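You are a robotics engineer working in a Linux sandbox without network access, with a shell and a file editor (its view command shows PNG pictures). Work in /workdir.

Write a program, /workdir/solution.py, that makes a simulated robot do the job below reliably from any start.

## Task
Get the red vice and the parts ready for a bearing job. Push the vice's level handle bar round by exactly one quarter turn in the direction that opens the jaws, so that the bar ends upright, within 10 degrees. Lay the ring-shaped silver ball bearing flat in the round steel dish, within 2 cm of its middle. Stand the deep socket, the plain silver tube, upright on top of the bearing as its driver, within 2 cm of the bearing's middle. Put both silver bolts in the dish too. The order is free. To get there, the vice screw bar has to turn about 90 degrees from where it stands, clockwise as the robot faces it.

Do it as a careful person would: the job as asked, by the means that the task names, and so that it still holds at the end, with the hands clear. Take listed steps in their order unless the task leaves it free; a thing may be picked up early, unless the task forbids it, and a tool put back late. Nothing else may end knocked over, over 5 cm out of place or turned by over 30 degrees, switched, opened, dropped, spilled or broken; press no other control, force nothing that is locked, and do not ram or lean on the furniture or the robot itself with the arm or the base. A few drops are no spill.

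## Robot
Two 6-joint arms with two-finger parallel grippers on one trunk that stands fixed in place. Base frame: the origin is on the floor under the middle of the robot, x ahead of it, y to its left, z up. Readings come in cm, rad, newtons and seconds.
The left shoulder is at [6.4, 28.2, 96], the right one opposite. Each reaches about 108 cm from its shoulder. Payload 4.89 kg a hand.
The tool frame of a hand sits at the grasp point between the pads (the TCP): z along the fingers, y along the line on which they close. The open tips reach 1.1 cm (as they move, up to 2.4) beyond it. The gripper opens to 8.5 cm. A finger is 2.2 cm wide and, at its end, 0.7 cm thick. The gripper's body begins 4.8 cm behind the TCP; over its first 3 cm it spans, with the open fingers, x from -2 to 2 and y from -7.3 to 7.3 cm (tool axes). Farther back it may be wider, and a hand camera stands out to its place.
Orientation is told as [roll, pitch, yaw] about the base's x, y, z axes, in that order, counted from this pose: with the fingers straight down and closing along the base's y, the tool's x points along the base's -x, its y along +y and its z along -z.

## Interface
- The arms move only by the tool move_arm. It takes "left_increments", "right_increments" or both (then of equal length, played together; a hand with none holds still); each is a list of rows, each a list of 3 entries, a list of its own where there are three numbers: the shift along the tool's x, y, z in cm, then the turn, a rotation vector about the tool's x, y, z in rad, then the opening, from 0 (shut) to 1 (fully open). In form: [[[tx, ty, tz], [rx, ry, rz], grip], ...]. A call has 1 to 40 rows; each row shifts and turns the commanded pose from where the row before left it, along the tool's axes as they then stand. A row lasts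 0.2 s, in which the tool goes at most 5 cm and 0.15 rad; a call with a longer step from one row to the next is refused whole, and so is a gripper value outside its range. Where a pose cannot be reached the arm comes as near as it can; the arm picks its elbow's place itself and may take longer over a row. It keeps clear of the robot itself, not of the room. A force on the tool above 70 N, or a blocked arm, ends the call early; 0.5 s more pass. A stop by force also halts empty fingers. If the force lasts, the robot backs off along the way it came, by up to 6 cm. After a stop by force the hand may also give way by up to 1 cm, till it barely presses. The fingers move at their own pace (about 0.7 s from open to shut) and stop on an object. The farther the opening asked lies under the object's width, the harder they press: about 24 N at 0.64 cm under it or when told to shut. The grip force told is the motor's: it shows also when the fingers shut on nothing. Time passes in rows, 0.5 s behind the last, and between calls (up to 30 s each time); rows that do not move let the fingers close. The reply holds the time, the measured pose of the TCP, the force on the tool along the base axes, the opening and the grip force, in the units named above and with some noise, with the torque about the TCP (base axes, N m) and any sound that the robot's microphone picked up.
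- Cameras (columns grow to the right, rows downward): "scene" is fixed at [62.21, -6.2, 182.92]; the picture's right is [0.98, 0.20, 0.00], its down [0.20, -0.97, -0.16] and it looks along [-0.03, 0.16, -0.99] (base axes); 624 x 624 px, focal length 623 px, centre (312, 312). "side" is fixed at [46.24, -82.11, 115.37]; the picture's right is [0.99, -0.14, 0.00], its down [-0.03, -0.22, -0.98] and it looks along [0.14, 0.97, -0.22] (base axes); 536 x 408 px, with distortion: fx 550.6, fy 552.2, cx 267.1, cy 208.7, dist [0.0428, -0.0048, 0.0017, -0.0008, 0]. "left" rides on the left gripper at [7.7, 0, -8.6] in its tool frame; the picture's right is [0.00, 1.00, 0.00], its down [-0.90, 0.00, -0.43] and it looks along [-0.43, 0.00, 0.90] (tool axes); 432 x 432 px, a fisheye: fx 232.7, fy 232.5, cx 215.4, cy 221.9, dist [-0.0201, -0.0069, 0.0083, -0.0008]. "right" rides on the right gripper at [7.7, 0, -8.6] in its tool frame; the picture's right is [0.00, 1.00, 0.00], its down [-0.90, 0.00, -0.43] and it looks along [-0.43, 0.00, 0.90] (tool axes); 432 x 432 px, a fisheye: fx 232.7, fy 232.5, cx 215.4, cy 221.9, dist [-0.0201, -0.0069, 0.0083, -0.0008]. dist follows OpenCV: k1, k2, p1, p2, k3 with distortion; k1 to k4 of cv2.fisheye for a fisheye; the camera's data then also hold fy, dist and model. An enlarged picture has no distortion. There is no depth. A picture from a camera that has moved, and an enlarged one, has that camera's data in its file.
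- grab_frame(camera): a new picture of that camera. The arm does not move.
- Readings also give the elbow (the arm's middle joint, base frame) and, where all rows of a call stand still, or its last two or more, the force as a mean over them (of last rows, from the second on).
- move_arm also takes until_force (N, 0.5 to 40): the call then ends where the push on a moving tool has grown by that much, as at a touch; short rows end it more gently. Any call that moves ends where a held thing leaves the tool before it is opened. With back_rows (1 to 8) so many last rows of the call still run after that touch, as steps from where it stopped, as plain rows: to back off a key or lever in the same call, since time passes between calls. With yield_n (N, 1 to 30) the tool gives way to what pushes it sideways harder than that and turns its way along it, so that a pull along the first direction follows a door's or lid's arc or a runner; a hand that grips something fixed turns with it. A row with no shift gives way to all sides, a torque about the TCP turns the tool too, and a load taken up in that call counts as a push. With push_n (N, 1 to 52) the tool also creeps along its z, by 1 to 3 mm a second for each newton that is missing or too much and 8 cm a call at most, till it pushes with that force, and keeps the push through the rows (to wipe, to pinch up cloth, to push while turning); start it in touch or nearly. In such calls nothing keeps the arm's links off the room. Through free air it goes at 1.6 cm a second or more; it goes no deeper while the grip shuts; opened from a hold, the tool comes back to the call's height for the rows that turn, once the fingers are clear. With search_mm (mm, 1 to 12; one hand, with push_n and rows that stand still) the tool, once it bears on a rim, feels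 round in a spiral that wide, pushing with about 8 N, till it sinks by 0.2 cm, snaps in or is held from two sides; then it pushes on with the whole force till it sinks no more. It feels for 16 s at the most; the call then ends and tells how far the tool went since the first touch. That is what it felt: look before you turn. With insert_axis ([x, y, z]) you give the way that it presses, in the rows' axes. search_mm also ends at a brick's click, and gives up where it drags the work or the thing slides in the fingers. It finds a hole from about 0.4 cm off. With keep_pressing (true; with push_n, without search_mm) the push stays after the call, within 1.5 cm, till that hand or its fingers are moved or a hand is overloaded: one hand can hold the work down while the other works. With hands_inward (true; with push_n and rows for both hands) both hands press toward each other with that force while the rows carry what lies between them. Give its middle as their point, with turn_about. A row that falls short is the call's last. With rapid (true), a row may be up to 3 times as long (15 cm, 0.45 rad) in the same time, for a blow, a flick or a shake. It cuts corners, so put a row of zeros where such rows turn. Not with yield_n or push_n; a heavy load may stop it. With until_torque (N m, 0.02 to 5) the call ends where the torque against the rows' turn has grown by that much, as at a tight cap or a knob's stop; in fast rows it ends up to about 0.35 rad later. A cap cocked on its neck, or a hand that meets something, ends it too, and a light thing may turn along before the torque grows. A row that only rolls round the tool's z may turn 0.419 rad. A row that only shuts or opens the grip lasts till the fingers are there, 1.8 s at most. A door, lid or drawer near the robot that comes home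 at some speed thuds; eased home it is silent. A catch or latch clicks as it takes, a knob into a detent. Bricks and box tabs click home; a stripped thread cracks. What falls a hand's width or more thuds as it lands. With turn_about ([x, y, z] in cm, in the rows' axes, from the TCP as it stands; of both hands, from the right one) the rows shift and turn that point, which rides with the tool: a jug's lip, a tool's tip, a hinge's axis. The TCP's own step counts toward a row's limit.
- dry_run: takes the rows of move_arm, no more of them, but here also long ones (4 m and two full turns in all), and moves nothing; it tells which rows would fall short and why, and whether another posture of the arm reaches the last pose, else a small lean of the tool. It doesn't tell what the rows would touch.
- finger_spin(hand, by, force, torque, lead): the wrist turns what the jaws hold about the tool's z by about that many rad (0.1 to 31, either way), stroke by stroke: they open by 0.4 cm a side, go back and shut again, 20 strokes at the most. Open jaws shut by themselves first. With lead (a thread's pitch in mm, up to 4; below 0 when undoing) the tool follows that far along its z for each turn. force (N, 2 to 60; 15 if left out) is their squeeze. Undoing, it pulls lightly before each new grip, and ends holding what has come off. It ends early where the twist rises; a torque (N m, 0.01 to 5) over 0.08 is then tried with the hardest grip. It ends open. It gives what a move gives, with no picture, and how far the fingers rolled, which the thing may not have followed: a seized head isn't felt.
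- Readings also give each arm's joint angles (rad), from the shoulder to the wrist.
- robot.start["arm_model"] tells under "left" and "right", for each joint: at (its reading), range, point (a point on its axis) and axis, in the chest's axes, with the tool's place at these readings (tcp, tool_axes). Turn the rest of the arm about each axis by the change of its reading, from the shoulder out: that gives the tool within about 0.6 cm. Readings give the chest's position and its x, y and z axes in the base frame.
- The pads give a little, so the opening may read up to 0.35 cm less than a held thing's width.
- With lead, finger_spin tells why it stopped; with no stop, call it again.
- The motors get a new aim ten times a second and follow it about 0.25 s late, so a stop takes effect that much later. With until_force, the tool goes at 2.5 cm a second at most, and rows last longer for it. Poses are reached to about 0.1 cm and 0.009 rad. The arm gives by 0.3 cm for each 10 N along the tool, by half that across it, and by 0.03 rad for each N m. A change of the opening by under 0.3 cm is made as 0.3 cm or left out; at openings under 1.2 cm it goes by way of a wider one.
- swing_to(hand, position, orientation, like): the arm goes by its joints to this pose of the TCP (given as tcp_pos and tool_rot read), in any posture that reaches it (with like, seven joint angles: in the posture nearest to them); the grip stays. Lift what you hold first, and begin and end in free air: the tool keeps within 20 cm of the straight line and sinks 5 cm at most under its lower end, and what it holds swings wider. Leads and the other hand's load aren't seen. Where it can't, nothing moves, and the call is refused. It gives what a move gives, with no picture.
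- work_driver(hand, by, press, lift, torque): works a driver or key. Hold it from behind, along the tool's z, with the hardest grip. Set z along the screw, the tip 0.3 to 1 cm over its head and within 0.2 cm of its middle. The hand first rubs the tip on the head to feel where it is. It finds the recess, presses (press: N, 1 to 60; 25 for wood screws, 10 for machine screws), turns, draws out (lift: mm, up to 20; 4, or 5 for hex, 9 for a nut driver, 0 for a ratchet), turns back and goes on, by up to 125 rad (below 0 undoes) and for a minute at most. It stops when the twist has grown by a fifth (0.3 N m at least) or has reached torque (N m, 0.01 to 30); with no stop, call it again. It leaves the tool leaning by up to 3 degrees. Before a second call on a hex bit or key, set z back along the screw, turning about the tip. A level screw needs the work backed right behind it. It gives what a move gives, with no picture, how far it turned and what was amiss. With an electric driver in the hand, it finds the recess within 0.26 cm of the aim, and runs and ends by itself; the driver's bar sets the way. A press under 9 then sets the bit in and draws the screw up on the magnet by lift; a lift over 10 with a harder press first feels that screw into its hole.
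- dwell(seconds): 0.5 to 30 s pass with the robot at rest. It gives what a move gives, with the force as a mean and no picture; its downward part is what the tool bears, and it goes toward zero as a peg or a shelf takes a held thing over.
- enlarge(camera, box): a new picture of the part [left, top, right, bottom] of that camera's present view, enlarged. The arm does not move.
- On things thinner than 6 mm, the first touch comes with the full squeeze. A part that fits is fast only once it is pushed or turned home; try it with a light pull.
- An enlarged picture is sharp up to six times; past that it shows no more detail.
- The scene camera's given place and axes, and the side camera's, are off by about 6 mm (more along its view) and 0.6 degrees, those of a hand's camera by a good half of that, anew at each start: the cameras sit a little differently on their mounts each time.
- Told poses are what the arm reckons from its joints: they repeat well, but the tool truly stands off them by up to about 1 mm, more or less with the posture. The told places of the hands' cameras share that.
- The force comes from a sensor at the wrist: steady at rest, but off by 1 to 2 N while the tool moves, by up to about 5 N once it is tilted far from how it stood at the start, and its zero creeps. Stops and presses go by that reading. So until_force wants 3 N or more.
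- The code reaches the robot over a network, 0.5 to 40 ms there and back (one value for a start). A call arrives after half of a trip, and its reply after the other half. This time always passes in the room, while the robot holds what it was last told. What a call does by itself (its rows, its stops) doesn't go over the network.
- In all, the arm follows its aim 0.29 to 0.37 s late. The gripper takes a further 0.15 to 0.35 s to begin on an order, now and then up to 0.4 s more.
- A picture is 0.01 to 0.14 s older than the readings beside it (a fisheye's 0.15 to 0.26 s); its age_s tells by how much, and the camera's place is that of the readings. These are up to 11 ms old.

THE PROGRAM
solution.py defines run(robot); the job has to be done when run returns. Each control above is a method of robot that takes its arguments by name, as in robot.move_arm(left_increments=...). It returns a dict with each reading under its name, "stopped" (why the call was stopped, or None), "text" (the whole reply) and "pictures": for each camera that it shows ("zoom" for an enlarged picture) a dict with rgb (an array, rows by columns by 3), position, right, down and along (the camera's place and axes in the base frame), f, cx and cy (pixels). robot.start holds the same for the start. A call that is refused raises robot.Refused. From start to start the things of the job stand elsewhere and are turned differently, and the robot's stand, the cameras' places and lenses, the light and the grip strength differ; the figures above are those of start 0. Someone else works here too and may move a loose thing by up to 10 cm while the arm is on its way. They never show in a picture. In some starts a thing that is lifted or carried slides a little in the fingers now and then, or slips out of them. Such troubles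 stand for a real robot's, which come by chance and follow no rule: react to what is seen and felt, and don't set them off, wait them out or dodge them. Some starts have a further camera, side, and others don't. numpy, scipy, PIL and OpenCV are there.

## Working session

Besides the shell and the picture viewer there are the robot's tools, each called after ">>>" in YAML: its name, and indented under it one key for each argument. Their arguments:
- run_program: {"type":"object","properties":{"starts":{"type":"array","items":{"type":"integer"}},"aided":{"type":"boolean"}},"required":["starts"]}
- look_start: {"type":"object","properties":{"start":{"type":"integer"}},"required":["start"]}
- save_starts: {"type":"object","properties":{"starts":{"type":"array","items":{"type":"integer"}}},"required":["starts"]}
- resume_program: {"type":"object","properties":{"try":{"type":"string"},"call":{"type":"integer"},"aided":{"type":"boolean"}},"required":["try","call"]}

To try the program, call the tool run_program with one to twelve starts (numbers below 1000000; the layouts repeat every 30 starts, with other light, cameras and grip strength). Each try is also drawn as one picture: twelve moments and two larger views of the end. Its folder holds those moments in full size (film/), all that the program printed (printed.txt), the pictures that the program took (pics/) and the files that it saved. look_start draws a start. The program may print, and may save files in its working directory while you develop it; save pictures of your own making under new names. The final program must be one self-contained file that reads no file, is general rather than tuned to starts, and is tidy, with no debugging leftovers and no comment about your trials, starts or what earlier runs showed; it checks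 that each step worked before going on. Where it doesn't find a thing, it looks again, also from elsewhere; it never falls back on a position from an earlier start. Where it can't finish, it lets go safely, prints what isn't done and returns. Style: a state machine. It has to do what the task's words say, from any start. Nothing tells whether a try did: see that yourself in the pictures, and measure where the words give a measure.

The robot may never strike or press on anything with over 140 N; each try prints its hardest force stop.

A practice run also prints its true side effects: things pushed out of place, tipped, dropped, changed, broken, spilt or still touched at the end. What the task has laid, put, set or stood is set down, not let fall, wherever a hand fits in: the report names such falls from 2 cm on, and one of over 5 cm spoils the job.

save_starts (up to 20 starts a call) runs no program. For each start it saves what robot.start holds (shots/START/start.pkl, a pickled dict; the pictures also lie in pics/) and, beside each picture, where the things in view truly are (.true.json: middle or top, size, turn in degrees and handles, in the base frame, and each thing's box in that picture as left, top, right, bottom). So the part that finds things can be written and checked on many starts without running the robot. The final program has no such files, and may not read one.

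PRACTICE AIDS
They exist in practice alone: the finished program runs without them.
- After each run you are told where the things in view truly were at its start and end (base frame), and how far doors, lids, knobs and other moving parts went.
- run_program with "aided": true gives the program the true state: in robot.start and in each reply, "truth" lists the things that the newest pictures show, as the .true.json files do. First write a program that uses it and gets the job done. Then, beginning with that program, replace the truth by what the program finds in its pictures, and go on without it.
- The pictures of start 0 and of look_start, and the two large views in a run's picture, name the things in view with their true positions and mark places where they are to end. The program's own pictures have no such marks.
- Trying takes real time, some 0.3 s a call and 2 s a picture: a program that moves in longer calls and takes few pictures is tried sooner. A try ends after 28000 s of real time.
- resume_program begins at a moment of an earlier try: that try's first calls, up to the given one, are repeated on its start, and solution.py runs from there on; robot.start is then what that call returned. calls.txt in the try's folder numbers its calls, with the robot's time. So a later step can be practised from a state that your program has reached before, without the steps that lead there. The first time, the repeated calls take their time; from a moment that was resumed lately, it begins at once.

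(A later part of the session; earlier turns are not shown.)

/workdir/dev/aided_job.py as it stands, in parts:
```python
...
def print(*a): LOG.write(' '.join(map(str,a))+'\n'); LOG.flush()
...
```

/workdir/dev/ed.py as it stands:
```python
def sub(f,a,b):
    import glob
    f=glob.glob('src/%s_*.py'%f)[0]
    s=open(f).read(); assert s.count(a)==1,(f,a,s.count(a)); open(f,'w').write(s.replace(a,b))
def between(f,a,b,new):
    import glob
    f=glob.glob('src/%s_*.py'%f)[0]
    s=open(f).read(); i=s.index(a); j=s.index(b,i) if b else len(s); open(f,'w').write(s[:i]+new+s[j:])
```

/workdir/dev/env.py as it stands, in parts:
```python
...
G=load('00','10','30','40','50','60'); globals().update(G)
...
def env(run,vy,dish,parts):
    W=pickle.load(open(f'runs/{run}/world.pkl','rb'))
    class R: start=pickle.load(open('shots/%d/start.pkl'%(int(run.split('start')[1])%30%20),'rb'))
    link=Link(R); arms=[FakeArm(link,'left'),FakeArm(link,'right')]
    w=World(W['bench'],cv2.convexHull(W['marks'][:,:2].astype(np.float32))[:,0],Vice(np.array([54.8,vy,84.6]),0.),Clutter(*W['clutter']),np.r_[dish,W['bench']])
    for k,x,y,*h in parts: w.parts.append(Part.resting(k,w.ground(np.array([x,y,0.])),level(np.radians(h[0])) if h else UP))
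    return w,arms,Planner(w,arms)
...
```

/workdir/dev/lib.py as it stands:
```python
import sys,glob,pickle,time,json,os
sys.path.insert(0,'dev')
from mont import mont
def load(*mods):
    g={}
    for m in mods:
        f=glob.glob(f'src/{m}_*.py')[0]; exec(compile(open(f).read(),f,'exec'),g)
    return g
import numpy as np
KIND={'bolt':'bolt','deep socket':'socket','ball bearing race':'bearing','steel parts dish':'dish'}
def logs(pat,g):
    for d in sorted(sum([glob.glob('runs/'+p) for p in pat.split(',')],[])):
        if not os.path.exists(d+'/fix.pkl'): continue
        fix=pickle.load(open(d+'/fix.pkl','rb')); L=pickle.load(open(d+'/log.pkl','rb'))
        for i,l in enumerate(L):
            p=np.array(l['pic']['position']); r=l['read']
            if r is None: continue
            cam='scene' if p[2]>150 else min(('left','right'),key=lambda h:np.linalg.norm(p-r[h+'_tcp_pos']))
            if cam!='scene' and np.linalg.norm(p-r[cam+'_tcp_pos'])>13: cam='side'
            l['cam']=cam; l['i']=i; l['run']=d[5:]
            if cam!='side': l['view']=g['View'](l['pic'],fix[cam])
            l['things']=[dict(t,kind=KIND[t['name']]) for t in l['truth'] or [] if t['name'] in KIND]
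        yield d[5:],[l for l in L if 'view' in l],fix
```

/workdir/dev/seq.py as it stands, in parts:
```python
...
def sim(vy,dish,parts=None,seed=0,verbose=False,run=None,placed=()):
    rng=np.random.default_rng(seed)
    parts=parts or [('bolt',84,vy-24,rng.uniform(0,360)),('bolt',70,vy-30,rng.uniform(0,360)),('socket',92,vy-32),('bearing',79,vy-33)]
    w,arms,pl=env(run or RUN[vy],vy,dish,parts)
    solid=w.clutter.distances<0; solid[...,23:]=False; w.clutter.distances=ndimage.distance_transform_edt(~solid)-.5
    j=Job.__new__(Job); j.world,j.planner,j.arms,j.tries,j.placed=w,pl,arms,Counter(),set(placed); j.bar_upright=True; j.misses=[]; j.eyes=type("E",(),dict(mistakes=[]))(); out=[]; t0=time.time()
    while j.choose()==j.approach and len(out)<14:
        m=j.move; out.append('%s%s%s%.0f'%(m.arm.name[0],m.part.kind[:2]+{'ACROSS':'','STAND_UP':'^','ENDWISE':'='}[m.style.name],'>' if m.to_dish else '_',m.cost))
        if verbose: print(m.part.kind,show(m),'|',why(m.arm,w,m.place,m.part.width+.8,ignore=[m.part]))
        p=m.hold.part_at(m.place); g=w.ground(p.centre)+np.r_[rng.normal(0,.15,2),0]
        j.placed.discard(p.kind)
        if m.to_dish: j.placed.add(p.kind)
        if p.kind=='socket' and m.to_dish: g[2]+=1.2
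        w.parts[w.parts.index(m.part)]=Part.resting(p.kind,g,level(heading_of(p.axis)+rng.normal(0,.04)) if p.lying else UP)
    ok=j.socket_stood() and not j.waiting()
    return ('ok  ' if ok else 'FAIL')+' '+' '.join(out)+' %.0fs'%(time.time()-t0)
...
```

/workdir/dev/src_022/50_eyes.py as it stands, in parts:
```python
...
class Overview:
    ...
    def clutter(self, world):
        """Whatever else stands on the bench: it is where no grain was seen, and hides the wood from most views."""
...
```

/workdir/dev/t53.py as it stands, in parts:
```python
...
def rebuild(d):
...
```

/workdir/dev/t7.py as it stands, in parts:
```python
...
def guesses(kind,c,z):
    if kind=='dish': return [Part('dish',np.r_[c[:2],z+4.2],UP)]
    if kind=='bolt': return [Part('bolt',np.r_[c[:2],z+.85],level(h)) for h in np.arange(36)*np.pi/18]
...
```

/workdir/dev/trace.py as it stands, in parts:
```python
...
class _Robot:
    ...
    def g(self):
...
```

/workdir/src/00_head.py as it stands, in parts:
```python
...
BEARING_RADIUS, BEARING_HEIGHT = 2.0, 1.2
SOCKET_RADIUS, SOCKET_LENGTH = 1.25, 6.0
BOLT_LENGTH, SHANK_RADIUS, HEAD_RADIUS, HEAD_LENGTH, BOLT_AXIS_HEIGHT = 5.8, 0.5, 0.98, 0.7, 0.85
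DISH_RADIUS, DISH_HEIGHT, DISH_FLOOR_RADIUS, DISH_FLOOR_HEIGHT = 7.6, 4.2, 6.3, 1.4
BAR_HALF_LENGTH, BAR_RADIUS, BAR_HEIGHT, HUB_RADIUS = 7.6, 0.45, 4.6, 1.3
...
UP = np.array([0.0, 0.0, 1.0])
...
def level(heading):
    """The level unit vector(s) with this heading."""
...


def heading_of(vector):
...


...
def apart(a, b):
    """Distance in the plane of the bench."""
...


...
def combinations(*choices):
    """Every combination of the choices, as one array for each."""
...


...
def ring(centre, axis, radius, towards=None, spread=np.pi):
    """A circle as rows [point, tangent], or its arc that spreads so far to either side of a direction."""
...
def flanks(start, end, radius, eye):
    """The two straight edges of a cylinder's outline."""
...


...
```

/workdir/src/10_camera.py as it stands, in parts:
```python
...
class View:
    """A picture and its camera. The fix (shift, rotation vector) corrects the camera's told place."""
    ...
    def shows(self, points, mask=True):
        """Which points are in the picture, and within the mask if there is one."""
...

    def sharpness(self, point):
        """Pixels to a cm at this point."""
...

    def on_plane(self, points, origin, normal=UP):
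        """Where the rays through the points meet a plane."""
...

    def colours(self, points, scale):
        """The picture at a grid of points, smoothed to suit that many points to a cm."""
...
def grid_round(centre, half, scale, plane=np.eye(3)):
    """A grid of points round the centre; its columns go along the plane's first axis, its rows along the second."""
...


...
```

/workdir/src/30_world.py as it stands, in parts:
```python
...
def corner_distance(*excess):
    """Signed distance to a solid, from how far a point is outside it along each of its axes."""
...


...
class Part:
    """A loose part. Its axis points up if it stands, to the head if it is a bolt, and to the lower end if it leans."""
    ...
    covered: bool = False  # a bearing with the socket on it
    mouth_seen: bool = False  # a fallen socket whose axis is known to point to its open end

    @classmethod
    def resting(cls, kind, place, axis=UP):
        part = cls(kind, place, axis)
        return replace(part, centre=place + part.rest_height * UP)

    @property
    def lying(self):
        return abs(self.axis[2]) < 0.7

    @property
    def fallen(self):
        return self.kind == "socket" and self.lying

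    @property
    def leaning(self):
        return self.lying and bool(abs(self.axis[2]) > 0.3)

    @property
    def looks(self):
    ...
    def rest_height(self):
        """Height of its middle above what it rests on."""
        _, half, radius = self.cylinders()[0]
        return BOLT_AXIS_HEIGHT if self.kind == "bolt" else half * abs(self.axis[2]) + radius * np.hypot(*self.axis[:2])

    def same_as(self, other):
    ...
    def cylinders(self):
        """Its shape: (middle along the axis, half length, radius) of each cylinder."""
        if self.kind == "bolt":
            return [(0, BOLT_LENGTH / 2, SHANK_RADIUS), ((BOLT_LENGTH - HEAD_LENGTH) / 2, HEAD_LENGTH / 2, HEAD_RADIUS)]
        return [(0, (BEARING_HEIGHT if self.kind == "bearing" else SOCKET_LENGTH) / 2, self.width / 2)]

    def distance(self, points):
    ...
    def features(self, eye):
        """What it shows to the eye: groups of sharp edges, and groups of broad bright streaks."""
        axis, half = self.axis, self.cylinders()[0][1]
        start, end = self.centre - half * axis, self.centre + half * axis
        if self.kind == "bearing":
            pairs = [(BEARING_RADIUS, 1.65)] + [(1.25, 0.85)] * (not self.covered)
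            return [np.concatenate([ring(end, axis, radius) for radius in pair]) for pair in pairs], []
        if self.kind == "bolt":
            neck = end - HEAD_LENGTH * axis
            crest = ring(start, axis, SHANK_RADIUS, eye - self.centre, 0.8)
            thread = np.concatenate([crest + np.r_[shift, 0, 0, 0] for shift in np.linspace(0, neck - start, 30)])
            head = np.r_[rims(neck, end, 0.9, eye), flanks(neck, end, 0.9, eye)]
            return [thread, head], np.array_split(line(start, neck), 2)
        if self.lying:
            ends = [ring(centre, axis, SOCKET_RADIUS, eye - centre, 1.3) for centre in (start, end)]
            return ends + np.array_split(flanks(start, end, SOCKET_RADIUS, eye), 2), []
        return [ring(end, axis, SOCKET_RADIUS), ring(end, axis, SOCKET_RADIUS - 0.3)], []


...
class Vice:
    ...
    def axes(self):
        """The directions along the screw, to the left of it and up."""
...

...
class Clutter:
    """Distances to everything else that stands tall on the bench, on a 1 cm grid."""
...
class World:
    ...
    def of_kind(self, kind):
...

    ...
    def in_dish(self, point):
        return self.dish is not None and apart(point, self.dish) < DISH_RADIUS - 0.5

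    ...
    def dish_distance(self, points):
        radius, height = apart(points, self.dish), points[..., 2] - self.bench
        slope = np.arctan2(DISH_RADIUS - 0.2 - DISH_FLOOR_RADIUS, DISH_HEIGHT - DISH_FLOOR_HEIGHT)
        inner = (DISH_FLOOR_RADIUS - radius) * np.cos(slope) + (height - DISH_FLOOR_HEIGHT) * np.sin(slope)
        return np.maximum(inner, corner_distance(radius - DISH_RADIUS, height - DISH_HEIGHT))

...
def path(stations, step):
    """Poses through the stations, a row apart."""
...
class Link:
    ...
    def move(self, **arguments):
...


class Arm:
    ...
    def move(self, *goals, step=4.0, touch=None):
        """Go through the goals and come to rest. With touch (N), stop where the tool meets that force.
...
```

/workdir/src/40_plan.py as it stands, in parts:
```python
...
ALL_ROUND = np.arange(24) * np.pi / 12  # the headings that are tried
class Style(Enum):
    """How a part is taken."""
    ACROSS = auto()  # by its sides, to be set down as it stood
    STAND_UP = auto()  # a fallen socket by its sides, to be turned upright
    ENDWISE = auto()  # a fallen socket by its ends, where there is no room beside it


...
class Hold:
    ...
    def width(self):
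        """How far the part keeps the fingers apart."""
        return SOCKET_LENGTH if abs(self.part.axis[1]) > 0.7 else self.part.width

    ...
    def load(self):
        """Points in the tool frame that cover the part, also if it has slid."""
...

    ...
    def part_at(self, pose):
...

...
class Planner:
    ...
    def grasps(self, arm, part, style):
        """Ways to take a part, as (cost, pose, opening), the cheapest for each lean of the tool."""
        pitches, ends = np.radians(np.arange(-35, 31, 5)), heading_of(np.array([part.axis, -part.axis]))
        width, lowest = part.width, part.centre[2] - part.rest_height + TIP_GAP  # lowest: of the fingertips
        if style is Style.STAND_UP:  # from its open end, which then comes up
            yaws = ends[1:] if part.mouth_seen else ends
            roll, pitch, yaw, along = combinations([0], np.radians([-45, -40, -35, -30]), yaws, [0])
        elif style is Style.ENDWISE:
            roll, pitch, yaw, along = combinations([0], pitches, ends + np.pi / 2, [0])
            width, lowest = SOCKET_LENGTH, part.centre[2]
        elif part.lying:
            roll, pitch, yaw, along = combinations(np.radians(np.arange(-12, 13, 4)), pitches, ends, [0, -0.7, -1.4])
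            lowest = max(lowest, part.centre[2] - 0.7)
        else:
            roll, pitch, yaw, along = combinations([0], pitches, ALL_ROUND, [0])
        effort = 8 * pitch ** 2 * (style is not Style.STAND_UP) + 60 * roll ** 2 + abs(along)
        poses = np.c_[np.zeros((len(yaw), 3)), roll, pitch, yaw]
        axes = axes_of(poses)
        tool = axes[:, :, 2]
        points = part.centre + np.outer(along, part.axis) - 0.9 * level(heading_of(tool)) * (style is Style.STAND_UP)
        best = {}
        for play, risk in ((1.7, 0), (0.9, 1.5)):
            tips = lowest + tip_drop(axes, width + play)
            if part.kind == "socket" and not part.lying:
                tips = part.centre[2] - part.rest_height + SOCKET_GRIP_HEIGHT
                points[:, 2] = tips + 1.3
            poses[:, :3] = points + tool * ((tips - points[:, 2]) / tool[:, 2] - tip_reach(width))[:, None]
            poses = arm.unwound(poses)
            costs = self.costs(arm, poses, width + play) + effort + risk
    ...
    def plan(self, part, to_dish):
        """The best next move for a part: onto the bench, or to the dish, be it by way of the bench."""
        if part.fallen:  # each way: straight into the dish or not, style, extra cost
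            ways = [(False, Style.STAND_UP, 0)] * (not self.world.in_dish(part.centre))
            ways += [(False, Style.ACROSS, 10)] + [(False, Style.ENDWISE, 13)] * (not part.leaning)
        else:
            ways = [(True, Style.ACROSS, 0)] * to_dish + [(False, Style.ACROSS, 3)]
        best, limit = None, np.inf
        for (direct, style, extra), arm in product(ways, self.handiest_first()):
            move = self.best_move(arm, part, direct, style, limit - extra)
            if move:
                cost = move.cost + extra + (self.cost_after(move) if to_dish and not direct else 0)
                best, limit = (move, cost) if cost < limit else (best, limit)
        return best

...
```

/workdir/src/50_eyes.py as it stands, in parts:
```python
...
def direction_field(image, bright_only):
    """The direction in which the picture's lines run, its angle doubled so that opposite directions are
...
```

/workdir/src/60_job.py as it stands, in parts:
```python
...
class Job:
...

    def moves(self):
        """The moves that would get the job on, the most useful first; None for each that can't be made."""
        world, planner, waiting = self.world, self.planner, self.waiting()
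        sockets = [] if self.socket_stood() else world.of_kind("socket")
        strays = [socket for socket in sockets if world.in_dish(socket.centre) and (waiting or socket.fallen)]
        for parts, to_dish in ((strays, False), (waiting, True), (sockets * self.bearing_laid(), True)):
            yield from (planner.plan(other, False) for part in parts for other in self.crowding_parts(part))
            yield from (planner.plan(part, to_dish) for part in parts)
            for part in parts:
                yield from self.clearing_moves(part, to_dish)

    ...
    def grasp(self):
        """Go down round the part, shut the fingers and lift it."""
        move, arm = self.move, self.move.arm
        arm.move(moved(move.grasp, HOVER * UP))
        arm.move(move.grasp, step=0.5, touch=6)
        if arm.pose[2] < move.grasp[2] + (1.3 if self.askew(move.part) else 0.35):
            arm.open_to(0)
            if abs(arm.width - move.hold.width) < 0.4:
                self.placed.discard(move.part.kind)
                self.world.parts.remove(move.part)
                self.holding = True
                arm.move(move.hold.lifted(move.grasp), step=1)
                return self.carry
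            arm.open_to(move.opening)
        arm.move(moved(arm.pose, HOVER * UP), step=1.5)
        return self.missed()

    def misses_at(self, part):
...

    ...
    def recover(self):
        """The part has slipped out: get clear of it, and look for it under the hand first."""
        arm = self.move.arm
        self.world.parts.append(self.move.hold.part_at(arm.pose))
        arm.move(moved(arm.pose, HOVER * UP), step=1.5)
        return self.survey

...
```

```bash
cd /workdir; cat > dev/t54.py <<'E'
import sys; sys.path.insert(0,'dev')
from env import *
from PIL import Image
cv2.setNumThreads(1)
NAMES='thread head streak1 streak2 fl1 fl2 fr1 fr2 tail thread1 thread2'.split()
def groups(b,eye):
    axis=b.axis; start,end=b.centre-2.9*axis,b.centre+2.9*axis; neck=end-.7*axis
    (thread,head),streaks=G['Part'].features(b,eye)
    return [(0,thread),(0,head),(1,streaks[0]),(1,streaks[1])]+[(0,g) for g in np.array_split(flanks(start,neck,.48,eye),4)]+[(0,ring(start,axis,.48,eye-b.centre,1.5))]+[(0,g) for g in np.array_split(thread,2)]
def allscores(view,guesses,half,fine):
    features=[groups(g,view.position) for g in guesses]; centre=guesses[0].centre; normal=UP
    origin=centre+normal*np.median((features[0][0][1][:,:3]-centre)@normal)
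    scale=2*int(np.clip(.6*view.sharpness(origin),3,10)); cells=scale if fine else scale//2
    thrown=lambda p:(view.on_plane(p,origin,normal)-origin)[:,:2]
    reach=max(abs(thrown(g[:,:3])).max() for f in features for _,g in f)
    size,half=int(min(reach,15)*cells)+1,int(np.ceil(half*cells))
    def kernel(group):
        places=thrown(group[:,:3]); x,y=(thrown(group[:,:3]+.01*group[:,3:])-places).T; lengths=np.hypot(x,y)+1e-9
        w=np.zeros((2*size+1,2*size+1,2),np.float32); index=np.clip(np.round(places[:,::-1]*cells).astype(int)+size,0,2*size)
        np.add.at(w,tuple(index.T),(np.array([x*x-y*y,2*x*y])/lengths/lengths.sum()).T); return w
    grid=grid_round(origin,(size+half)/cells,scale); image=np.log(view.colours(grid,scale)+15)
    sheen=10*cv2.GaussianBlur(image[...,2],(0,0),scale/4)
    maps=[m*view.shows(grid)[...,None] for m in (direction_field(image,False),direction_field(sheen,True))]
    if not fine: maps=[cv2.pyrDown(m) for m in maps]
    return np.array([[cv2.matchTemplate(maps[k],kernel(g),cv2.TM_CCORR) for k,g in f] for f in features]),half,cells
def gm(*x): return np.maximum(x,0).prod(0)**(1/len(x))
def variants(S):
    th,he,s1,s2,l1,l2,r1,r2,ta,t1,t2=S
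    L,R=(l1+l2)/2,(r1+r2)/2; F=gm(L,R)
    return dict(old=gm(th,he,s1,s2),noStreak=gm(th,he,L,R),noThread=gm(he,s1,s2,L,R),
      sum3=gm(he,(np.maximum(t1,0)+np.maximum(s1,0)+gm(l1,r1))/3,(np.maximum(t2,0)+np.maximum(s2,0)+gm(l2,r2))/3),
      two=gm(he,(th+F)/2,(s1+th+F)/3,(s2+th+F)/3), plus=gm(th+.15,he,s1+.15,s2+.15,L+.15,R+.15)-.1)
def job(d):
    view=View(d['pic'],d['fix']); out=[]
    h,w=view.rgb.shape[:2]; p=d['pic']
    ray=view.axes[2]+view.axes[0]*(w/2-p['cx'])/p['f']+view.axes[1]*(h/2-p['cy'])/p['f']
    if ray[2]>-.3: return out
    mid=view.on_plane(view.position+ray,81*UP)
    dish=[np.array(t['centre']) for t in d['things'] if t['name']=='steel parts dish']
    regions=[(np.r_[mid[:2],80.85],9 if 'survey' in d['name'] or 'tiles' in d['name'] else 3,False)]
    if dish and apart(dish[0],mid)<4: regions=[(np.r_[dish[0][:2],82.25],5.8,True)]
    for c,half,ind in regions:
        hs=np.radians(np.arange(0,360,10)); S,hh,cells=allscores(view,[Part('bolt',c,level(a)) for a in hs],half,False)
        V=variants(np.moveaxis(S,1,0)); cand=set()
        for name,sc in V.items():
            best,turn=sc.max(0),sc.argmax(0); peaks=np.argwhere(best==ndimage.maximum_filter(best,2*cells+1)); peaks=peaks[np.argsort(-best[tuple(peaks.T)])[:3]]
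            for r,cc in peaks:
                pos=c+np.array([cc-hh,r-hh,0])/cells
                if dish and (apart(pos,dish[0])<7.1)!=ind: continue
                if not any(t==turn[r,cc] and abs(r-r2)+abs(cc-c2)<.5*cells for t,r2,c2 in cand): cand.add((turn[r,cc],r,cc))
        for t,r,cc in cand:
            pos=c+np.array([cc-hh,r-hh,0])/cells
            F,_,_=allscores(view,[Part('bolt',pos,level(hs[t]+a)) for a in np.radians([-6,-3,0,3,6])],.6,True)
            allb=[(k,b) for k,b in enumerate(d['things']) if b['name']=='bolt']; lab=-1
            for k,b in allb:
                q=view.on_plane(np.array(b['centre'],float),pos)
                if apart(q,pos)<3.5 and lab<0: lab=-2
                if b in d['bolts'] and apart(b['centre'],pos)<.9 and abs(b['centre'][2]-pos[2])<.5 and abs(np.sin(np.radians(b['yaw'])-hs[t]))<.25: lab=k
            out.append(dict(run=d['run'],i=d['i'],name=d['name'],dish=ind,lab=lab,pos=pos,h=hs[t],F=np.moveaxis(F,1,0).reshape(11,-1).astype(np.float16)))
    return out
if __name__=='__main__':
    D=pickle.load(open('/tmp/bolts.pkl','rb'))
    from multiprocessing import Pool
    t0=time.time()
    with Pool(2) as P: R=sum(P.map(job,D,8),[])
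    pickle.dump(R,open('/tmp/boltsR.pkl','wb')); print(len(D),len(R),time.time()-t0)
E
OMP_NUM_THREADS=1 timeout 3000 python dev/t54.py
```

```text
Still running in the background as job /tmp/bash_jobs.1000/b6b5d7703b5f (pid 8502).
```

```bash
cd /workdir; cat /tmp/bash_jobs.1000/b6b5d7703b5f/std*; ps aux --sort=-%cpu | head -5 | cut -c1-150; free -g
```

```text
USER       PID %CPU %MEM    VSZ   RSS TTY      STAT START   TIME COMMAND
root       413  0.5  0.0      0     0 ?        I    02:42   4:28 [kdamond.0]
               total        used        free      shared  buff/cache   available
Mem:               3           1           1           0           0           1
Swap:              0           0           0
```

```bash
cd /workdir; cat > /tmp/e.py <<'E'
import sys; sys.path.insert(0,'dev')
from ed import *
sub('30','''    @property
    def rest_height(self):''','''    @property
    def length(self):
        return {"bearing": BEARING_HEIGHT, "socket": SOCKET_LENGTH, "bolt": BOLT_LENGTH}[self.kind]

    @property
    def rest_height(self):''')
sub('30','''        _, half, radius = self.cylinders()[0]
        return BOLT_AXIS_HEIGHT if self.kind == "bolt" else half * abs(self.axis[2]) + radius * np.hypot(*self.axis[:2])
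''','''        if self.kind == "bolt":
            return BOLT_AXIS_HEIGHT
        return (self.length * abs(self.axis[2]) + self.width * np.hypot(*self.axis[:2])) / 2
''')
sub('30','''        if self.kind == "bolt":
            return [(0, BOLT_LENGTH / 2, SHANK_RADIUS), ((BOLT_LENGTH - HEAD_LENGTH) / 2, HEAD_LENGTH / 2, HEAD_RADIUS)]
        return [(0, (BEARING_HEIGHT if self.kind == "bearing" else SOCKET_LENGTH) / 2, self.width / 2)]
''','''        head = (BOLT_LENGTH - HEAD_LENGTH) / 2, HEAD_LENGTH / 2, HEAD_RADIUS
        return [(0, self.length / 2, self.width / 2)] + [head] * (self.kind == "bolt")
''')
sub('30','''        axis, half = self.axis, self.cylinders()[0][1]
''','''        axis, half = self.axis, self.length / 2
''')
sub('30','''apart(point, self.dish) < DISH_RADIUS - 0.5''','''apart(point, self.dish) < DISH_FLOOR_RADIUS''')
sub('30','''        return np.maximum(inner, corner_distance(radius - DISH_RADIUS, height - DISH_HEIGHT))''','''        outer = radius - np.interp(height, [DISH_FLOOR_HEIGHT / 2, DISH_HEIGHT - 1], [DISH_FOOT_RADIUS, DISH_RADIUS])
        return np.maximum(inner, corner_distance(outer, height - DISH_HEIGHT))''')
sub('00','''DISH_RADIUS, DISH_HEIGHT, DISH_FLOOR_RADIUS, DISH_FLOOR_HEIGHT = 7.6, 4.2, 6.3, 1.4''','''DISH_RADIUS, DISH_HEIGHT, DISH_FOOT_RADIUS, DISH_FLOOR_RADIUS, DISH_FLOOR_HEIGHT = 7.6, 4.2, 6.9, 6.3, 1.4''')
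sub('40','''    ENDWISE = auto()  # a fallen socket by its ends, where there is no room beside it''','''    ENDWISE = auto()  # a lying part by its ends, where there is no room beside it''')
sub('40','''return SOCKET_LENGTH if abs(self.part.axis[1]) > 0.7 else self.part.width''','''return self.part.length if abs(self.part.axis[1]) > 0.7 else self.part.width''')
sub('40','''            roll, pitch, yaw, along = combinations([0], np.radians([-45, -40, -35, -30]), yaws, [0])
        elif style is Style.ENDWISE:
            roll, pitch, yaw, along = combinations([0], pitches, ends + np.pi / 2, [0])
            width, lowest = SOCKET_LENGTH, part.centre[2]
        elif part.lying:
            roll, pitch, yaw, along = combinations(np.radians(np.arange(-12, 13, 4)), pitches, ends, [0, -0.7, -1.4])
            lowest = max(lowest, part.centre[2] - 0.7)
        else:
            roll, pitch, yaw, along = combinations([0], pitches, ALL_ROUND, [0])
        effort = 8 * pitch ** 2 * (style is not Style.STAND_UP) + 60 * roll ** 2 + abs(along)
''','''            roll, pitch, yaw, off = combinations([0], np.radians([-45, -40, -35, -30]), yaws, [0])
        elif style is Style.ENDWISE:
            roll, pitch, yaw, off = combinations([0], pitches, ends + np.pi / 2, [0, -0.5, 0.5])
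            width, lowest = part.length, part.centre[2] - 0.6 * (part.kind == "bolt")
        elif part.lying:
            roll, pitch, yaw, off = combinations(np.radians(np.arange(-12, 13, 4)), pitches, ends, [0, -0.7, -1.4])
            lowest = max(lowest, part.centre[2] - 0.7)
        else:
            roll, pitch, yaw, off = combinations([0], pitches, ALL_ROUND, [0])
        effort = 8 * pitch ** 2 * (style is not Style.STAND_UP) + 60 * roll ** 2 + abs(off)
''')
sub('40','''        points = part.centre + np.outer(along, part.axis) - 0.9 * level(heading_of(tool)) * (style is Style.STAND_UP)
''','''        points = part.centre + np.outer(off, np.cross(UP, part.axis) if style is Style.ENDWISE else part.axis)
        points -= 0.9 * level(heading_of(tool)) * (style is Style.STAND_UP)
''')
sub('40','''            ways += [(False, Style.ACROSS, 10)] + [(False, Style.ENDWISE, 13)] * (not part.leaning)
        else:
            ways = [(True, Style.ACROSS, 0)] * to_dish + [(False, Style.ACROSS, 3)]
''','''            ways += [(False, Style.ACROSS, 10)]
        else:
            ways = [(True, Style.ACROSS, 0)] * to_dish + [(False, Style.ACROSS, 3)]
        ways += [(False, Style.ENDWISE, 13)] * (part.lying and not part.leaning)
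''')
E
python /tmp/e.py; grep -n "placed" src/*.py
```

```text
src/60_job.py:24:        self.placed = set()  # kinds of part that were set down in the dish: what fell into it may lean on something
src/60_job.py:222:        return ("bearing" in self.placed and bearing is not None and apart(bearing.centre, world.dish) < 1.5
src/60_job.py:227:        return ("socket" in self.placed and self.bearing_laid() and socket is not None and not socket.lying
src/60_job.py:324:                self.placed.discard(move.part.kind)
src/60_job.py:414:            self.placed.add(move.part.kind)
```

```bash
cd /workdir; cat > /tmp/e.py <<'E'
import sys; sys.path.insert(0,'dev')
from ed import *
sub('60','''may lean on something
''','''may lean on something
        self.before_slip = None  # the other parts as they lay when one slipped, until the next is taken
''')
sub('60','''    def moves(self):
''','''    def dropped_in(self):
        """A bolt that has just slipped into the dish. It is set down anew if that can be done."""
        if self.before_slip is None:
            return []
        return [bolt for bolt in self.world.of_kind("bolt") if self.world.in_dish(bolt.centre)
                and not any(map(bolt.same_as, self.before_slip)) and self.misses_at(bolt) < 2]

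    def moves(self):
''')
sub('60','''        for parts, to_dish in ((strays, False),''','''        yield from (planner.plan(bolt, True) for bolt in self.dropped_in())
        for parts, to_dish in ((strays, False),''')
sub('60','''                self.holding = True
''','''                self.holding, self.before_slip = True, None
''')
sub('60','''        arm = self.move.arm
        self.world.parts.append(self.move.hold.part_at(arm.pose))
''','''        arm, self.before_slip = self.move.arm, list(self.world.parts)
        self.world.parts.append(self.move.hold.part_at(arm.pose))
''')
s=open('dev/seq.py').read().replace("j.misses=[];","j.misses=[]; j.before_slip=None;").replace("    solid=w.clutter.distances<0; solid[...,23:]=False; w.clutter.distances=ndimage.distance_transform_edt(~solid)-.5\n","")
open('dev/seq.py','w').write(s)
s=open('dev/env.py').read().replace("Clutter(*W['clutter'])","None").replace("    for k,x,y,*h in parts:","    import t53; w.clutter=t53.rebuild('runs/'+run)[0].clutter\n    for k,x,y,*h in parts:")
open('dev/env.py','w').write(s)
E
python /tmp/e.py; cat /tmp/bash_jobs.1000/b6b5d7703b5f/std*
```

```text
(no output)
```

```bash
cd /workdir; cat /tmp/bash_jobs.1000/b6b5d7703b5f/std*; cat > dev/t55.py <<'E'
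import sys; sys.path.insert(0,'dev')
from t54 import *
R=pickle.load(open('/tmp/boltsR.pkl','rb'))
def evaluate(variants,R=R):
    for r in R: r['s']={k:v.max() for k,v in variants(r['F'].astype(np.float32)).items()}
    def cls(r): return ('scene' if r['name'].endswith('scene') else 'close' if r['name'].startswith(('appr','aim','lying','stand')) else 'hand')+('_dish' if r['dish'] else '')
    for c in sorted(set(map(cls,R))):
        print(c)
        for k in R[0]['s']:
            P={};N={}
            for r in R:
                if cls(r)!=c: continue
                if r['lab']>=0: key=(r['run'],r['i'],r['lab']); P[key]=max(P.get(key,0),r['s'][k])
                if r['lab']==-1: key=(r['run'],r['i']); N[key]=max(N.get(key,0),r['s'][k])
            p,n=np.array(list(P.values()) or [0]),np.array(list(N.values()) or [0])
            print('   %-9s pos n=%d %s  neg n=%d %s'%(k,len(p),np.round(np.percentile(p,[0,2,10,50]),2),len(n),np.round(np.percentile(n,[50,90,98,100]),2)))
if __name__=='__main__': evaluate(variants)
E
python dev/t55.py
```

```text
1235 14448 2310.931372642517
close
   old       pos n=138 [0.   0.   0.25 0.42]  neg n=162 [0.03 0.11 0.23 0.3 ]
   noStreak  pos n=138 [0.   0.   0.26 0.36]  neg n=162 [0.04 0.14 0.24 0.26]
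   noThread  pos n=138 [0.14 0.3  0.35 0.42]  neg n=162 [0.07 0.24 0.31 0.48]
   sum3      pos n=138 [0.25 0.28 0.32 0.39]  neg n=162 [0.08 0.18 0.26 0.35]
   two       pos n=138 [0.21 0.24 0.31 0.39]  neg n=162 [0.08 0.17 0.24 0.29]
   plus      pos n=138 [0.07 0.23 0.34 0.42]  neg n=162 [0.09 0.16 0.27 0.32]
close_dish
   old       pos n=197 [0.   0.   0.11 0.4 ]  neg n=144 [0.1  0.23 0.29 0.3 ]
   noStreak  pos n=197 [0.   0.   0.   0.15]  neg n=144 [0.13 0.25 0.34 0.38]
   noThread  pos n=197 [0.   0.   0.   0.24]  neg n=144 [0.36 0.52 0.63 0.67]
   sum3      pos n=197 [0.12 0.14 0.22 0.36]  neg n=144 [0.23 0.36 0.42 0.44]
   two       pos n=197 [0.08 0.13 0.21 0.33]  neg n=144 [0.22 0.34 0.41 0.43]
   plus      pos n=197 [0.   0.   0.   0.28]  neg n=144 [0.2  0.37 0.44 0.46]
hand
   old       pos n=1 [0. 0. 0. 0.]  neg n=307 [0.18 0.29 0.35 0.41]
   noStreak  pos n=1 [0. 0. 0. 0.]  neg n=307 [0.14 0.21 0.26 0.31]
   noThread  pos n=1 [0. 0. 0. 0.]  neg n=307 [0.42 0.62 0.69 0.74]
   sum3      pos n=1 [0. 0. 0. 0.]  neg n=307 [0.28 0.41 0.48 0.51]
   two       pos n=1 [0. 0. 0. 0.]  neg n=307 [0.2  0.29 0.33 0.36]
   plus      pos n=1 [0. 0. 0. 0.]  neg n=307 [0.2  0.27 0.32 0.37]
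hand_dish
   old       pos n=58 [0.   0.   0.   0.24]  neg n=19 [0.11 0.18 0.21 0.22]
   noStreak  pos n=58 [0.   0.   0.   0.15]  neg n=19 [0.12 0.21 0.22 0.23]
   noThread  pos n=58 [0.   0.   0.   0.33]  neg n=19 [0.16 0.3  0.33 0.35]
   sum3      pos n=58 [0.14 0.17 0.19 0.33]  neg n=19 [0.16 0.22 0.22 0.22]
   two       pos n=58 [0.12 0.13 0.18 0.29]  neg n=19 [0.14 0.19 0.2  0.21]
   plus      pos n=58 [0.   0.1  0.13 0.25]  neg n=19 [0.16 0.2  0.22 0.23]
scene
   old       pos n=166 [0.3  0.38 0.45 0.53]  neg n=456 [0.08 0.14 0.18 0.25]
   noStreak  pos n=166 [0.   0.   0.   0.19]  neg n=456 [0.11 0.19 0.24 0.27]
   noThread  pos n=166 [0.   0.   0.   0.23]  neg n=456 [0.21 0.42 0.62 0.67]
   sum3      pos n=166 [0.26 0.31 0.34 0.41]  neg n=456 [0.19 0.3  0.42 0.48]
   two       pos n=166 [0.16 0.3  0.32 0.39]  neg n=456 [0.15 0.23 0.3  0.31]
   plus      pos n=166 [0.   0.08 0.2  0.33]  neg n=456 [0.14 0.2  0.28 0.3 ]
scene_dish
   old       pos n=111 [0.   0.34 0.39 0.49]  neg n=100 [0.04 0.08 0.15 0.16]
   noStreak  pos n=111 [0.   0.   0.   0.08]  neg n=100 [0.04 0.08 0.11 0.14]
   noThread  pos n=111 [0.   0.   0.   0.07]  neg n=100 [0.19 0.31 0.33 0.45]
   sum3      pos n=111 [0.27 0.3  0.31 0.39]  neg n=100 [0.15 0.19 0.23 0.35]
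   two       pos n=111 [0.25 0.26 0.29 0.38]  neg n=100 [0.13 0.18 0.22 0.22]
   plus      pos n=111 [0.   0.   0.   0.24]  neg n=100 [0.09 0.11 0.14 0.18]
```

```bash
cd /workdir; cat > dev/t56.py <<'E'
import sys; sys.path.insert(0,'dev')
from t54 import *
out=[]
for n,px in ((113,(168,288)),(267,(608-440,288)),(267,(733-440,255)),(96,(1118-880,268)),(152,(1565-1320,272)),(197,(221,680-440))):
    f=glob.glob('runs/022_start24/pics/%03d_*.png'%n)[0]; p=json.load(open(f[:-4]+'.json')); p['rgb']=np.array(Image.open(f).convert('RGB'))
    v=View(p); h,w=v.rgb.shape[:2]; ind=n in(113,267)
    ray=v.axes[2]+v.axes[0]*(px[0]/440*w-p['cx'])/p['f']+v.axes[1]*(px[1]/440*h-p['cy'])/p['f']
    c=v.on_plane(v.position+ray,(82.25 if ind else 80.85)*UP); hs=np.radians(np.arange(0,360,5))
    S,hh,cells=allscores(v,[Part('bolt',c,level(a)) for a in hs],1.2,False); sc=variants(np.moveaxis(S,1,0))['sum3']
    t,r,cc=np.unravel_index(sc.argmax(),sc.shape); pos=c+np.array([cc-hh,r-hh,0])/cells
    F,_,_=allscores(v,[Part('bolt',pos,level(hs[t]+a)) for a in np.radians([-6,-3,0,3,6])],.6,True); F=np.moveaxis(F,1,0).reshape(11,-1)
    V=variants(F); k=V['sum3'].argmax()
    print(n,np.round(pos,1),dict(zip(NAMES,np.round(F[:,k].astype(float),2).tolist())),{a:round(float(b.max()),2) for a,b in V.items()})
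    out.append(dict(run='s24',i=n,name='survey_scene' if ind else 'approach_x',dish=ind,lab=len(out),pos=pos,h=hs[t],F=F))
pickle.dump(out,open('/tmp/boltsR24.pkl','wb'))
E
python dev/t56.py; cat > dev/t57.py <<'E'
import sys; sys.path.insert(0,'dev')
from t55 import *
R+=pickle.load(open('/tmp/boltsR24.pkl','rb'))
M=np.maximum
def var(S):
    th,he,s1,s2,l1,l2,r1,r2,ta,t1,t2=S
    F1,F2=gm(l1,r1),gm(l2,r2); F=gm((l1+l2)/2,(r1+r2)/2)
    return dict(old=gm(th,he,s1,s2),th=gm(t1,t2,he,he),floor=gm(th,he,M(s1,.15),M(s2,.15)),
      either=M(gm(th,he,s1,s2),.8*gm(t1,t2,he,he)),
      any3=M(M(gm(th,he,s1,s2),.8*gm(t1,t2,he,he)),.7*gm(he,he,s1,s2,F,F)),
      fl=gm(M(th,.5*F),he,s1,s2), thf=gm(M(th,.5*F),he,M(s1,.5*t1),M(s2,.5*t2)),
      tail=gm(M(th,.5*F),he,M(s1,.5*t1),M(s2,.5*t2),M(ta,.1)))
evaluate(var,R)
for r in R[-6:]: print(r['i'],{k:round(float(v),2) for k,v in r['s'].items()})
E
python dev/t57.py
```

```text
113 [88.5 31.5 82.2] {'thread': 0.2, 'head': 0.46, 'streak1': 0.14, 'streak2': 0.18, 'fl1': 0.61, 'fl2': 0.58, 'fr1': 0.43, 'fr2': 0.38, 'tail': -0.0, 'thread1': 0.19, 'thread2': 0.22} {'old': 0.23, 'noStreak': 0.39, 'noThread': 0.32, 'sum3': 0.33, 'two': 0.34, 'plus': 0.33}
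267 [88.5 31.5 82.2] {'thread': 0.2, 'head': 0.45, 'streak1': 0.15, 'streak2': 0.18, 'fl1': 0.61, 'fl2': 0.57, 'fr1': 0.43, 'fr2': 0.39, 'tail': -0.01, 'thread1': 0.18, 'thread2': 0.22} {'old': 0.23, 'noStreak': 0.38, 'noThread': 0.32, 'sum3': 0.33, 'two': 0.33, 'plus': 0.33}
267 [88.  25.4 82.2] {'thread': 0.57, 'head': 0.47, 'streak1': 0.45, 'streak2': 0.57, 'fl1': 0.12, 'fl2': 0.17, 'fr1': -0.13, 'fr2': -0.15, 'tail': 0.61, 'thread1': 0.56, 'thread2': 0.58} {'old': 0.51, 'noStreak': 0.0, 'noThread': 0.0, 'sum3': 0.39, 'two': 0.36, 'plus': 0.25}
96 [ 80.9 -26.6  80.8] {'thread': 0.25, 'head': 0.48, 'streak1': 0.37, 'streak2': 0.2, 'fl1': 0.62, 'fl2': 0.52, 'fr1': 0.52, 'fr2': 0.35, 'tail': -0.03, 'thread1': 0.18, 'thread2': 0.33} {'old': 0.31, 'noStreak': 0.42, 'noThread': 0.39, 'sum3': 0.39, 'two': 0.38, 'plus': 0.4}
152 [ 87.3 -14.   80.8] {'thread': -0.12, 'head': 0.53, 'streak1': 0.32, 'streak2': 0.26, 'fl1': 0.66, 'fl2': 0.54, 'fr1': 0.63, 'fr2': 0.62, 'tail': 0.0, 'thread1': -0.1, 'thread2': -0.14} {'old': 0.0, 'noStreak': 0.0, 'noThread': 0.44, 'sum3': 0.36, 'two': 0.31, 'plus': 0.25}
197 [ 87.2 -13.1  80.8] {'thread': -0.01, 'head': 0.18, 'streak1': 0.5, 'streak2': 0.45, 'fl1': 0.33, 'fl2': 0.47, 'fr1': 0.52, 'fr2': 0.62, 'tail': 0.27, 'thread1': 0.08, 'thread2': -0.1} {'old': 0.0, 'noStreak': 0.0, 'noThread': 0.39, 'sum3': 0.27, 'two': 0.25, 'plus': 0.3}
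close
   old       pos n=141 [0.   0.   0.2  0.42]  neg n=162 [0.03 0.11 0.23 0.3 ]
   th        pos n=141 [0.   0.   0.04 0.35]  neg n=162 [0.1  0.24 0.34 0.51]
   floor     pos n=141 [0.   0.   0.2  0.42]  neg n=162 [0.15 0.23 0.27 0.3 ]
   either    pos n=141 [0.   0.   0.2  0.42]  neg n=162 [0.09 0.21 0.29 0.41]
   any3      pos n=141 [0.21 0.25 0.29 0.42]  neg n=162 [0.1  0.21 0.29 0.41]
   fl        pos n=141 [0.23 0.27 0.33 0.42]  neg n=162 [0.06 0.18 0.26 0.42]
   thf       pos n=141 [0.23 0.27 0.33 0.42]  neg n=162 [0.1  0.18 0.33 0.42]
   tail      pos n=141 [0.19 0.22 0.28 0.37]  neg n=162 [0.1  0.2  0.26 0.45]
close_dish
   old       pos n=197 [0.   0.   0.11 0.4 ]  neg n=144 [0.1  0.23 0.29 0.3 ]
   th        pos n=197 [0.   0.   0.15 0.42]  neg n=144 [0.19 0.33 0.39 0.46]
   floor     pos n=197 [0.   0.   0.19 0.4 ]  neg n=144 [0.18 0.26 0.3  0.3 ]
   either    pos n=197 [0.   0.   0.18 0.42]  neg n=144 [0.15 0.28 0.31 0.37]
   any3      pos n=197 [0.14 0.17 0.26 0.42]  neg n=144 [0.25 0.34 0.38 0.41]
   fl        pos n=197 [0.   0.   0.18 0.41]  neg n=144 [0.28 0.41 0.49 0.52]
   thf       pos n=197 [0.14 0.17 0.28 0.41]  neg n=144 [0.28 0.41 0.49 0.52]
   tail      pos n=197 [0.13 0.15 0.25 0.4 ]  neg n=144 [0.25 0.36 0.41 0.42]
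hand
   old       pos n=1 [0. 0. 0. 0.]  neg n=307 [0.18 0.29 0.35 0.41]
   th        pos n=1 [0. 0. 0. 0.]  neg n=307 [0.31 0.56 0.66 0.72]
   floor     pos n=1 [0. 0. 0. 0.]  neg n=307 [0.24 0.31 0.36 0.41]
   either    pos n=1 [0. 0. 0. 0.]  neg n=307 [0.27 0.45 0.53 0.58]
   any3      pos n=1 [0. 0. 0. 0.]  neg n=307 [0.29 0.45 0.53 0.58]
   fl        pos n=1 [0. 0. 0. 0.]  neg n=307 [0.33 0.51 0.55 0.6 ]
   thf       pos n=1 [0. 0. 0. 0.]  neg n=307 [0.35 0.51 0.56 0.6 ]
   tail      pos n=1 [0. 0. 0. 0.]  neg n=307 [0.29 0.48 0.56 0.62]
hand_dish
   old       pos n=58 [0.   0.   0.   0.24]  neg n=19 [0.11 0.18 0.21 0.22]
   th        pos n=58 [0.  0.  0.  0.3]  neg n=19 [0.16 0.27 0.3  0.32]
   floor     pos n=58 [0.  0.  0.  0.3]  neg n=19 [0.19 0.22 0.23 0.23]
   either    pos n=58 [0.   0.   0.   0.29]  neg n=19 [0.13 0.22 0.24 0.26]
   any3      pos n=58 [0.16 0.16 0.22 0.32]  neg n=19 [0.16 0.22 0.24 0.26]
   fl        pos n=58 [0.15 0.17 0.21 0.34]  neg n=19 [0.13 0.24 0.27 0.29]
   thf       pos n=58 [0.15 0.19 0.22 0.34]  neg n=19 [0.18 0.24 0.27 0.29]
   tail      pos n=58 [0.14 0.17 0.19 0.34]  neg n=19 [0.16 0.23 0.24 0.24]
scene
   old       pos n=166 [0.3  0.38 0.45 0.53]  neg n=456 [0.08 0.14 0.18 0.25]
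   th        pos n=166 [0.2  0.27 0.35 0.48]  neg n=456 [0.25 0.42 0.49 0.59]
   floor     pos n=166 [0.3  0.38 0.45 0.53]  neg n=456 [0.2  0.26 0.28 0.3 ]
   either    pos n=166 [0.3  0.38 0.45 0.53]  neg n=456 [0.2  0.34 0.39 0.47]
   any3      pos n=166 [0.3  0.38 0.45 0.53]  neg n=456 [0.22 0.34 0.42 0.47]
   fl        pos n=166 [0.3  0.38 0.45 0.53]  neg n=456 [0.17 0.33 0.49 0.53]
   thf       pos n=166 [0.3  0.38 0.45 0.53]  neg n=456 [0.22 0.35 0.49 0.53]
   tail      pos n=166 [0.33 0.37 0.43 0.53]  neg n=456 [0.21 0.32 0.37 0.44]
scene_dish
   old       pos n=114 [0.   0.24 0.38 0.49]  neg n=100 [0.04 0.08 0.15 0.16]
   th        pos n=114 [0.3  0.31 0.36 0.51]  neg n=100 [0.15 0.3  0.4  0.43]
   floor     pos n=114 [0.23 0.32 0.38 0.49]  neg n=100 [0.2  0.24 0.29 0.31]
   either    pos n=114 [0.24 0.36 0.39 0.49]  neg n=100 [0.12 0.24 0.32 0.34]
   any3      pos n=114 [0.24 0.36 0.39 0.49]  neg n=100 [0.16 0.24 0.32 0.34]
   fl        pos n=114 [0.   0.25 0.38 0.49]  neg n=100 [0.15 0.23 0.25 0.41]
   thf       pos n=114 [0.24 0.35 0.38 0.49]  neg n=100 [0.19 0.25 0.3  0.41]
   tail      pos n=114 [0.2  0.31 0.37 0.48]  neg n=100 [0.17 0.26 0.33 0.35]
113 {'old': 0.23, 'th': 0.3, 'floor': 0.23, 'either': 0.24, 'any3': 0.24, 'fl': 0.24, 'thf': 0.24, 'tail': 0.2}
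267 {'old': 0.23, 'th': 0.3, 'floor': 0.23, 'either': 0.24, 'any3': 0.24, 'fl': 0.24, 'thf': 0.24, 'tail': 0.2}
267 {'old': 0.51, 'th': 0.51, 'floor': 0.51, 'either': 0.51, 'any3': 0.51, 'fl': 0.51, 'thf': 0.51, 'tail': 0.53}
96 {'old': 0.31, 'th': 0.35, 'floor': 0.31, 'either': 0.31, 'any3': 0.31, 'fl': 0.31, 'thf': 0.31, 'tail': 0.28}
152 {'old': 0.0, 'th': 0.0, 'floor': 0.0, 'either': 0.0, 'any3': 0.32, 'fl': 0.36, 'thf': 0.36, 'tail': 0.28}
197 {'old': 0.0, 'th': 0.0, 'floor': 0.0, 'either': 0.0, 'any3': 0.24, 'fl': 0.31, 'thf': 0.31, 'tail': 0.31}
```

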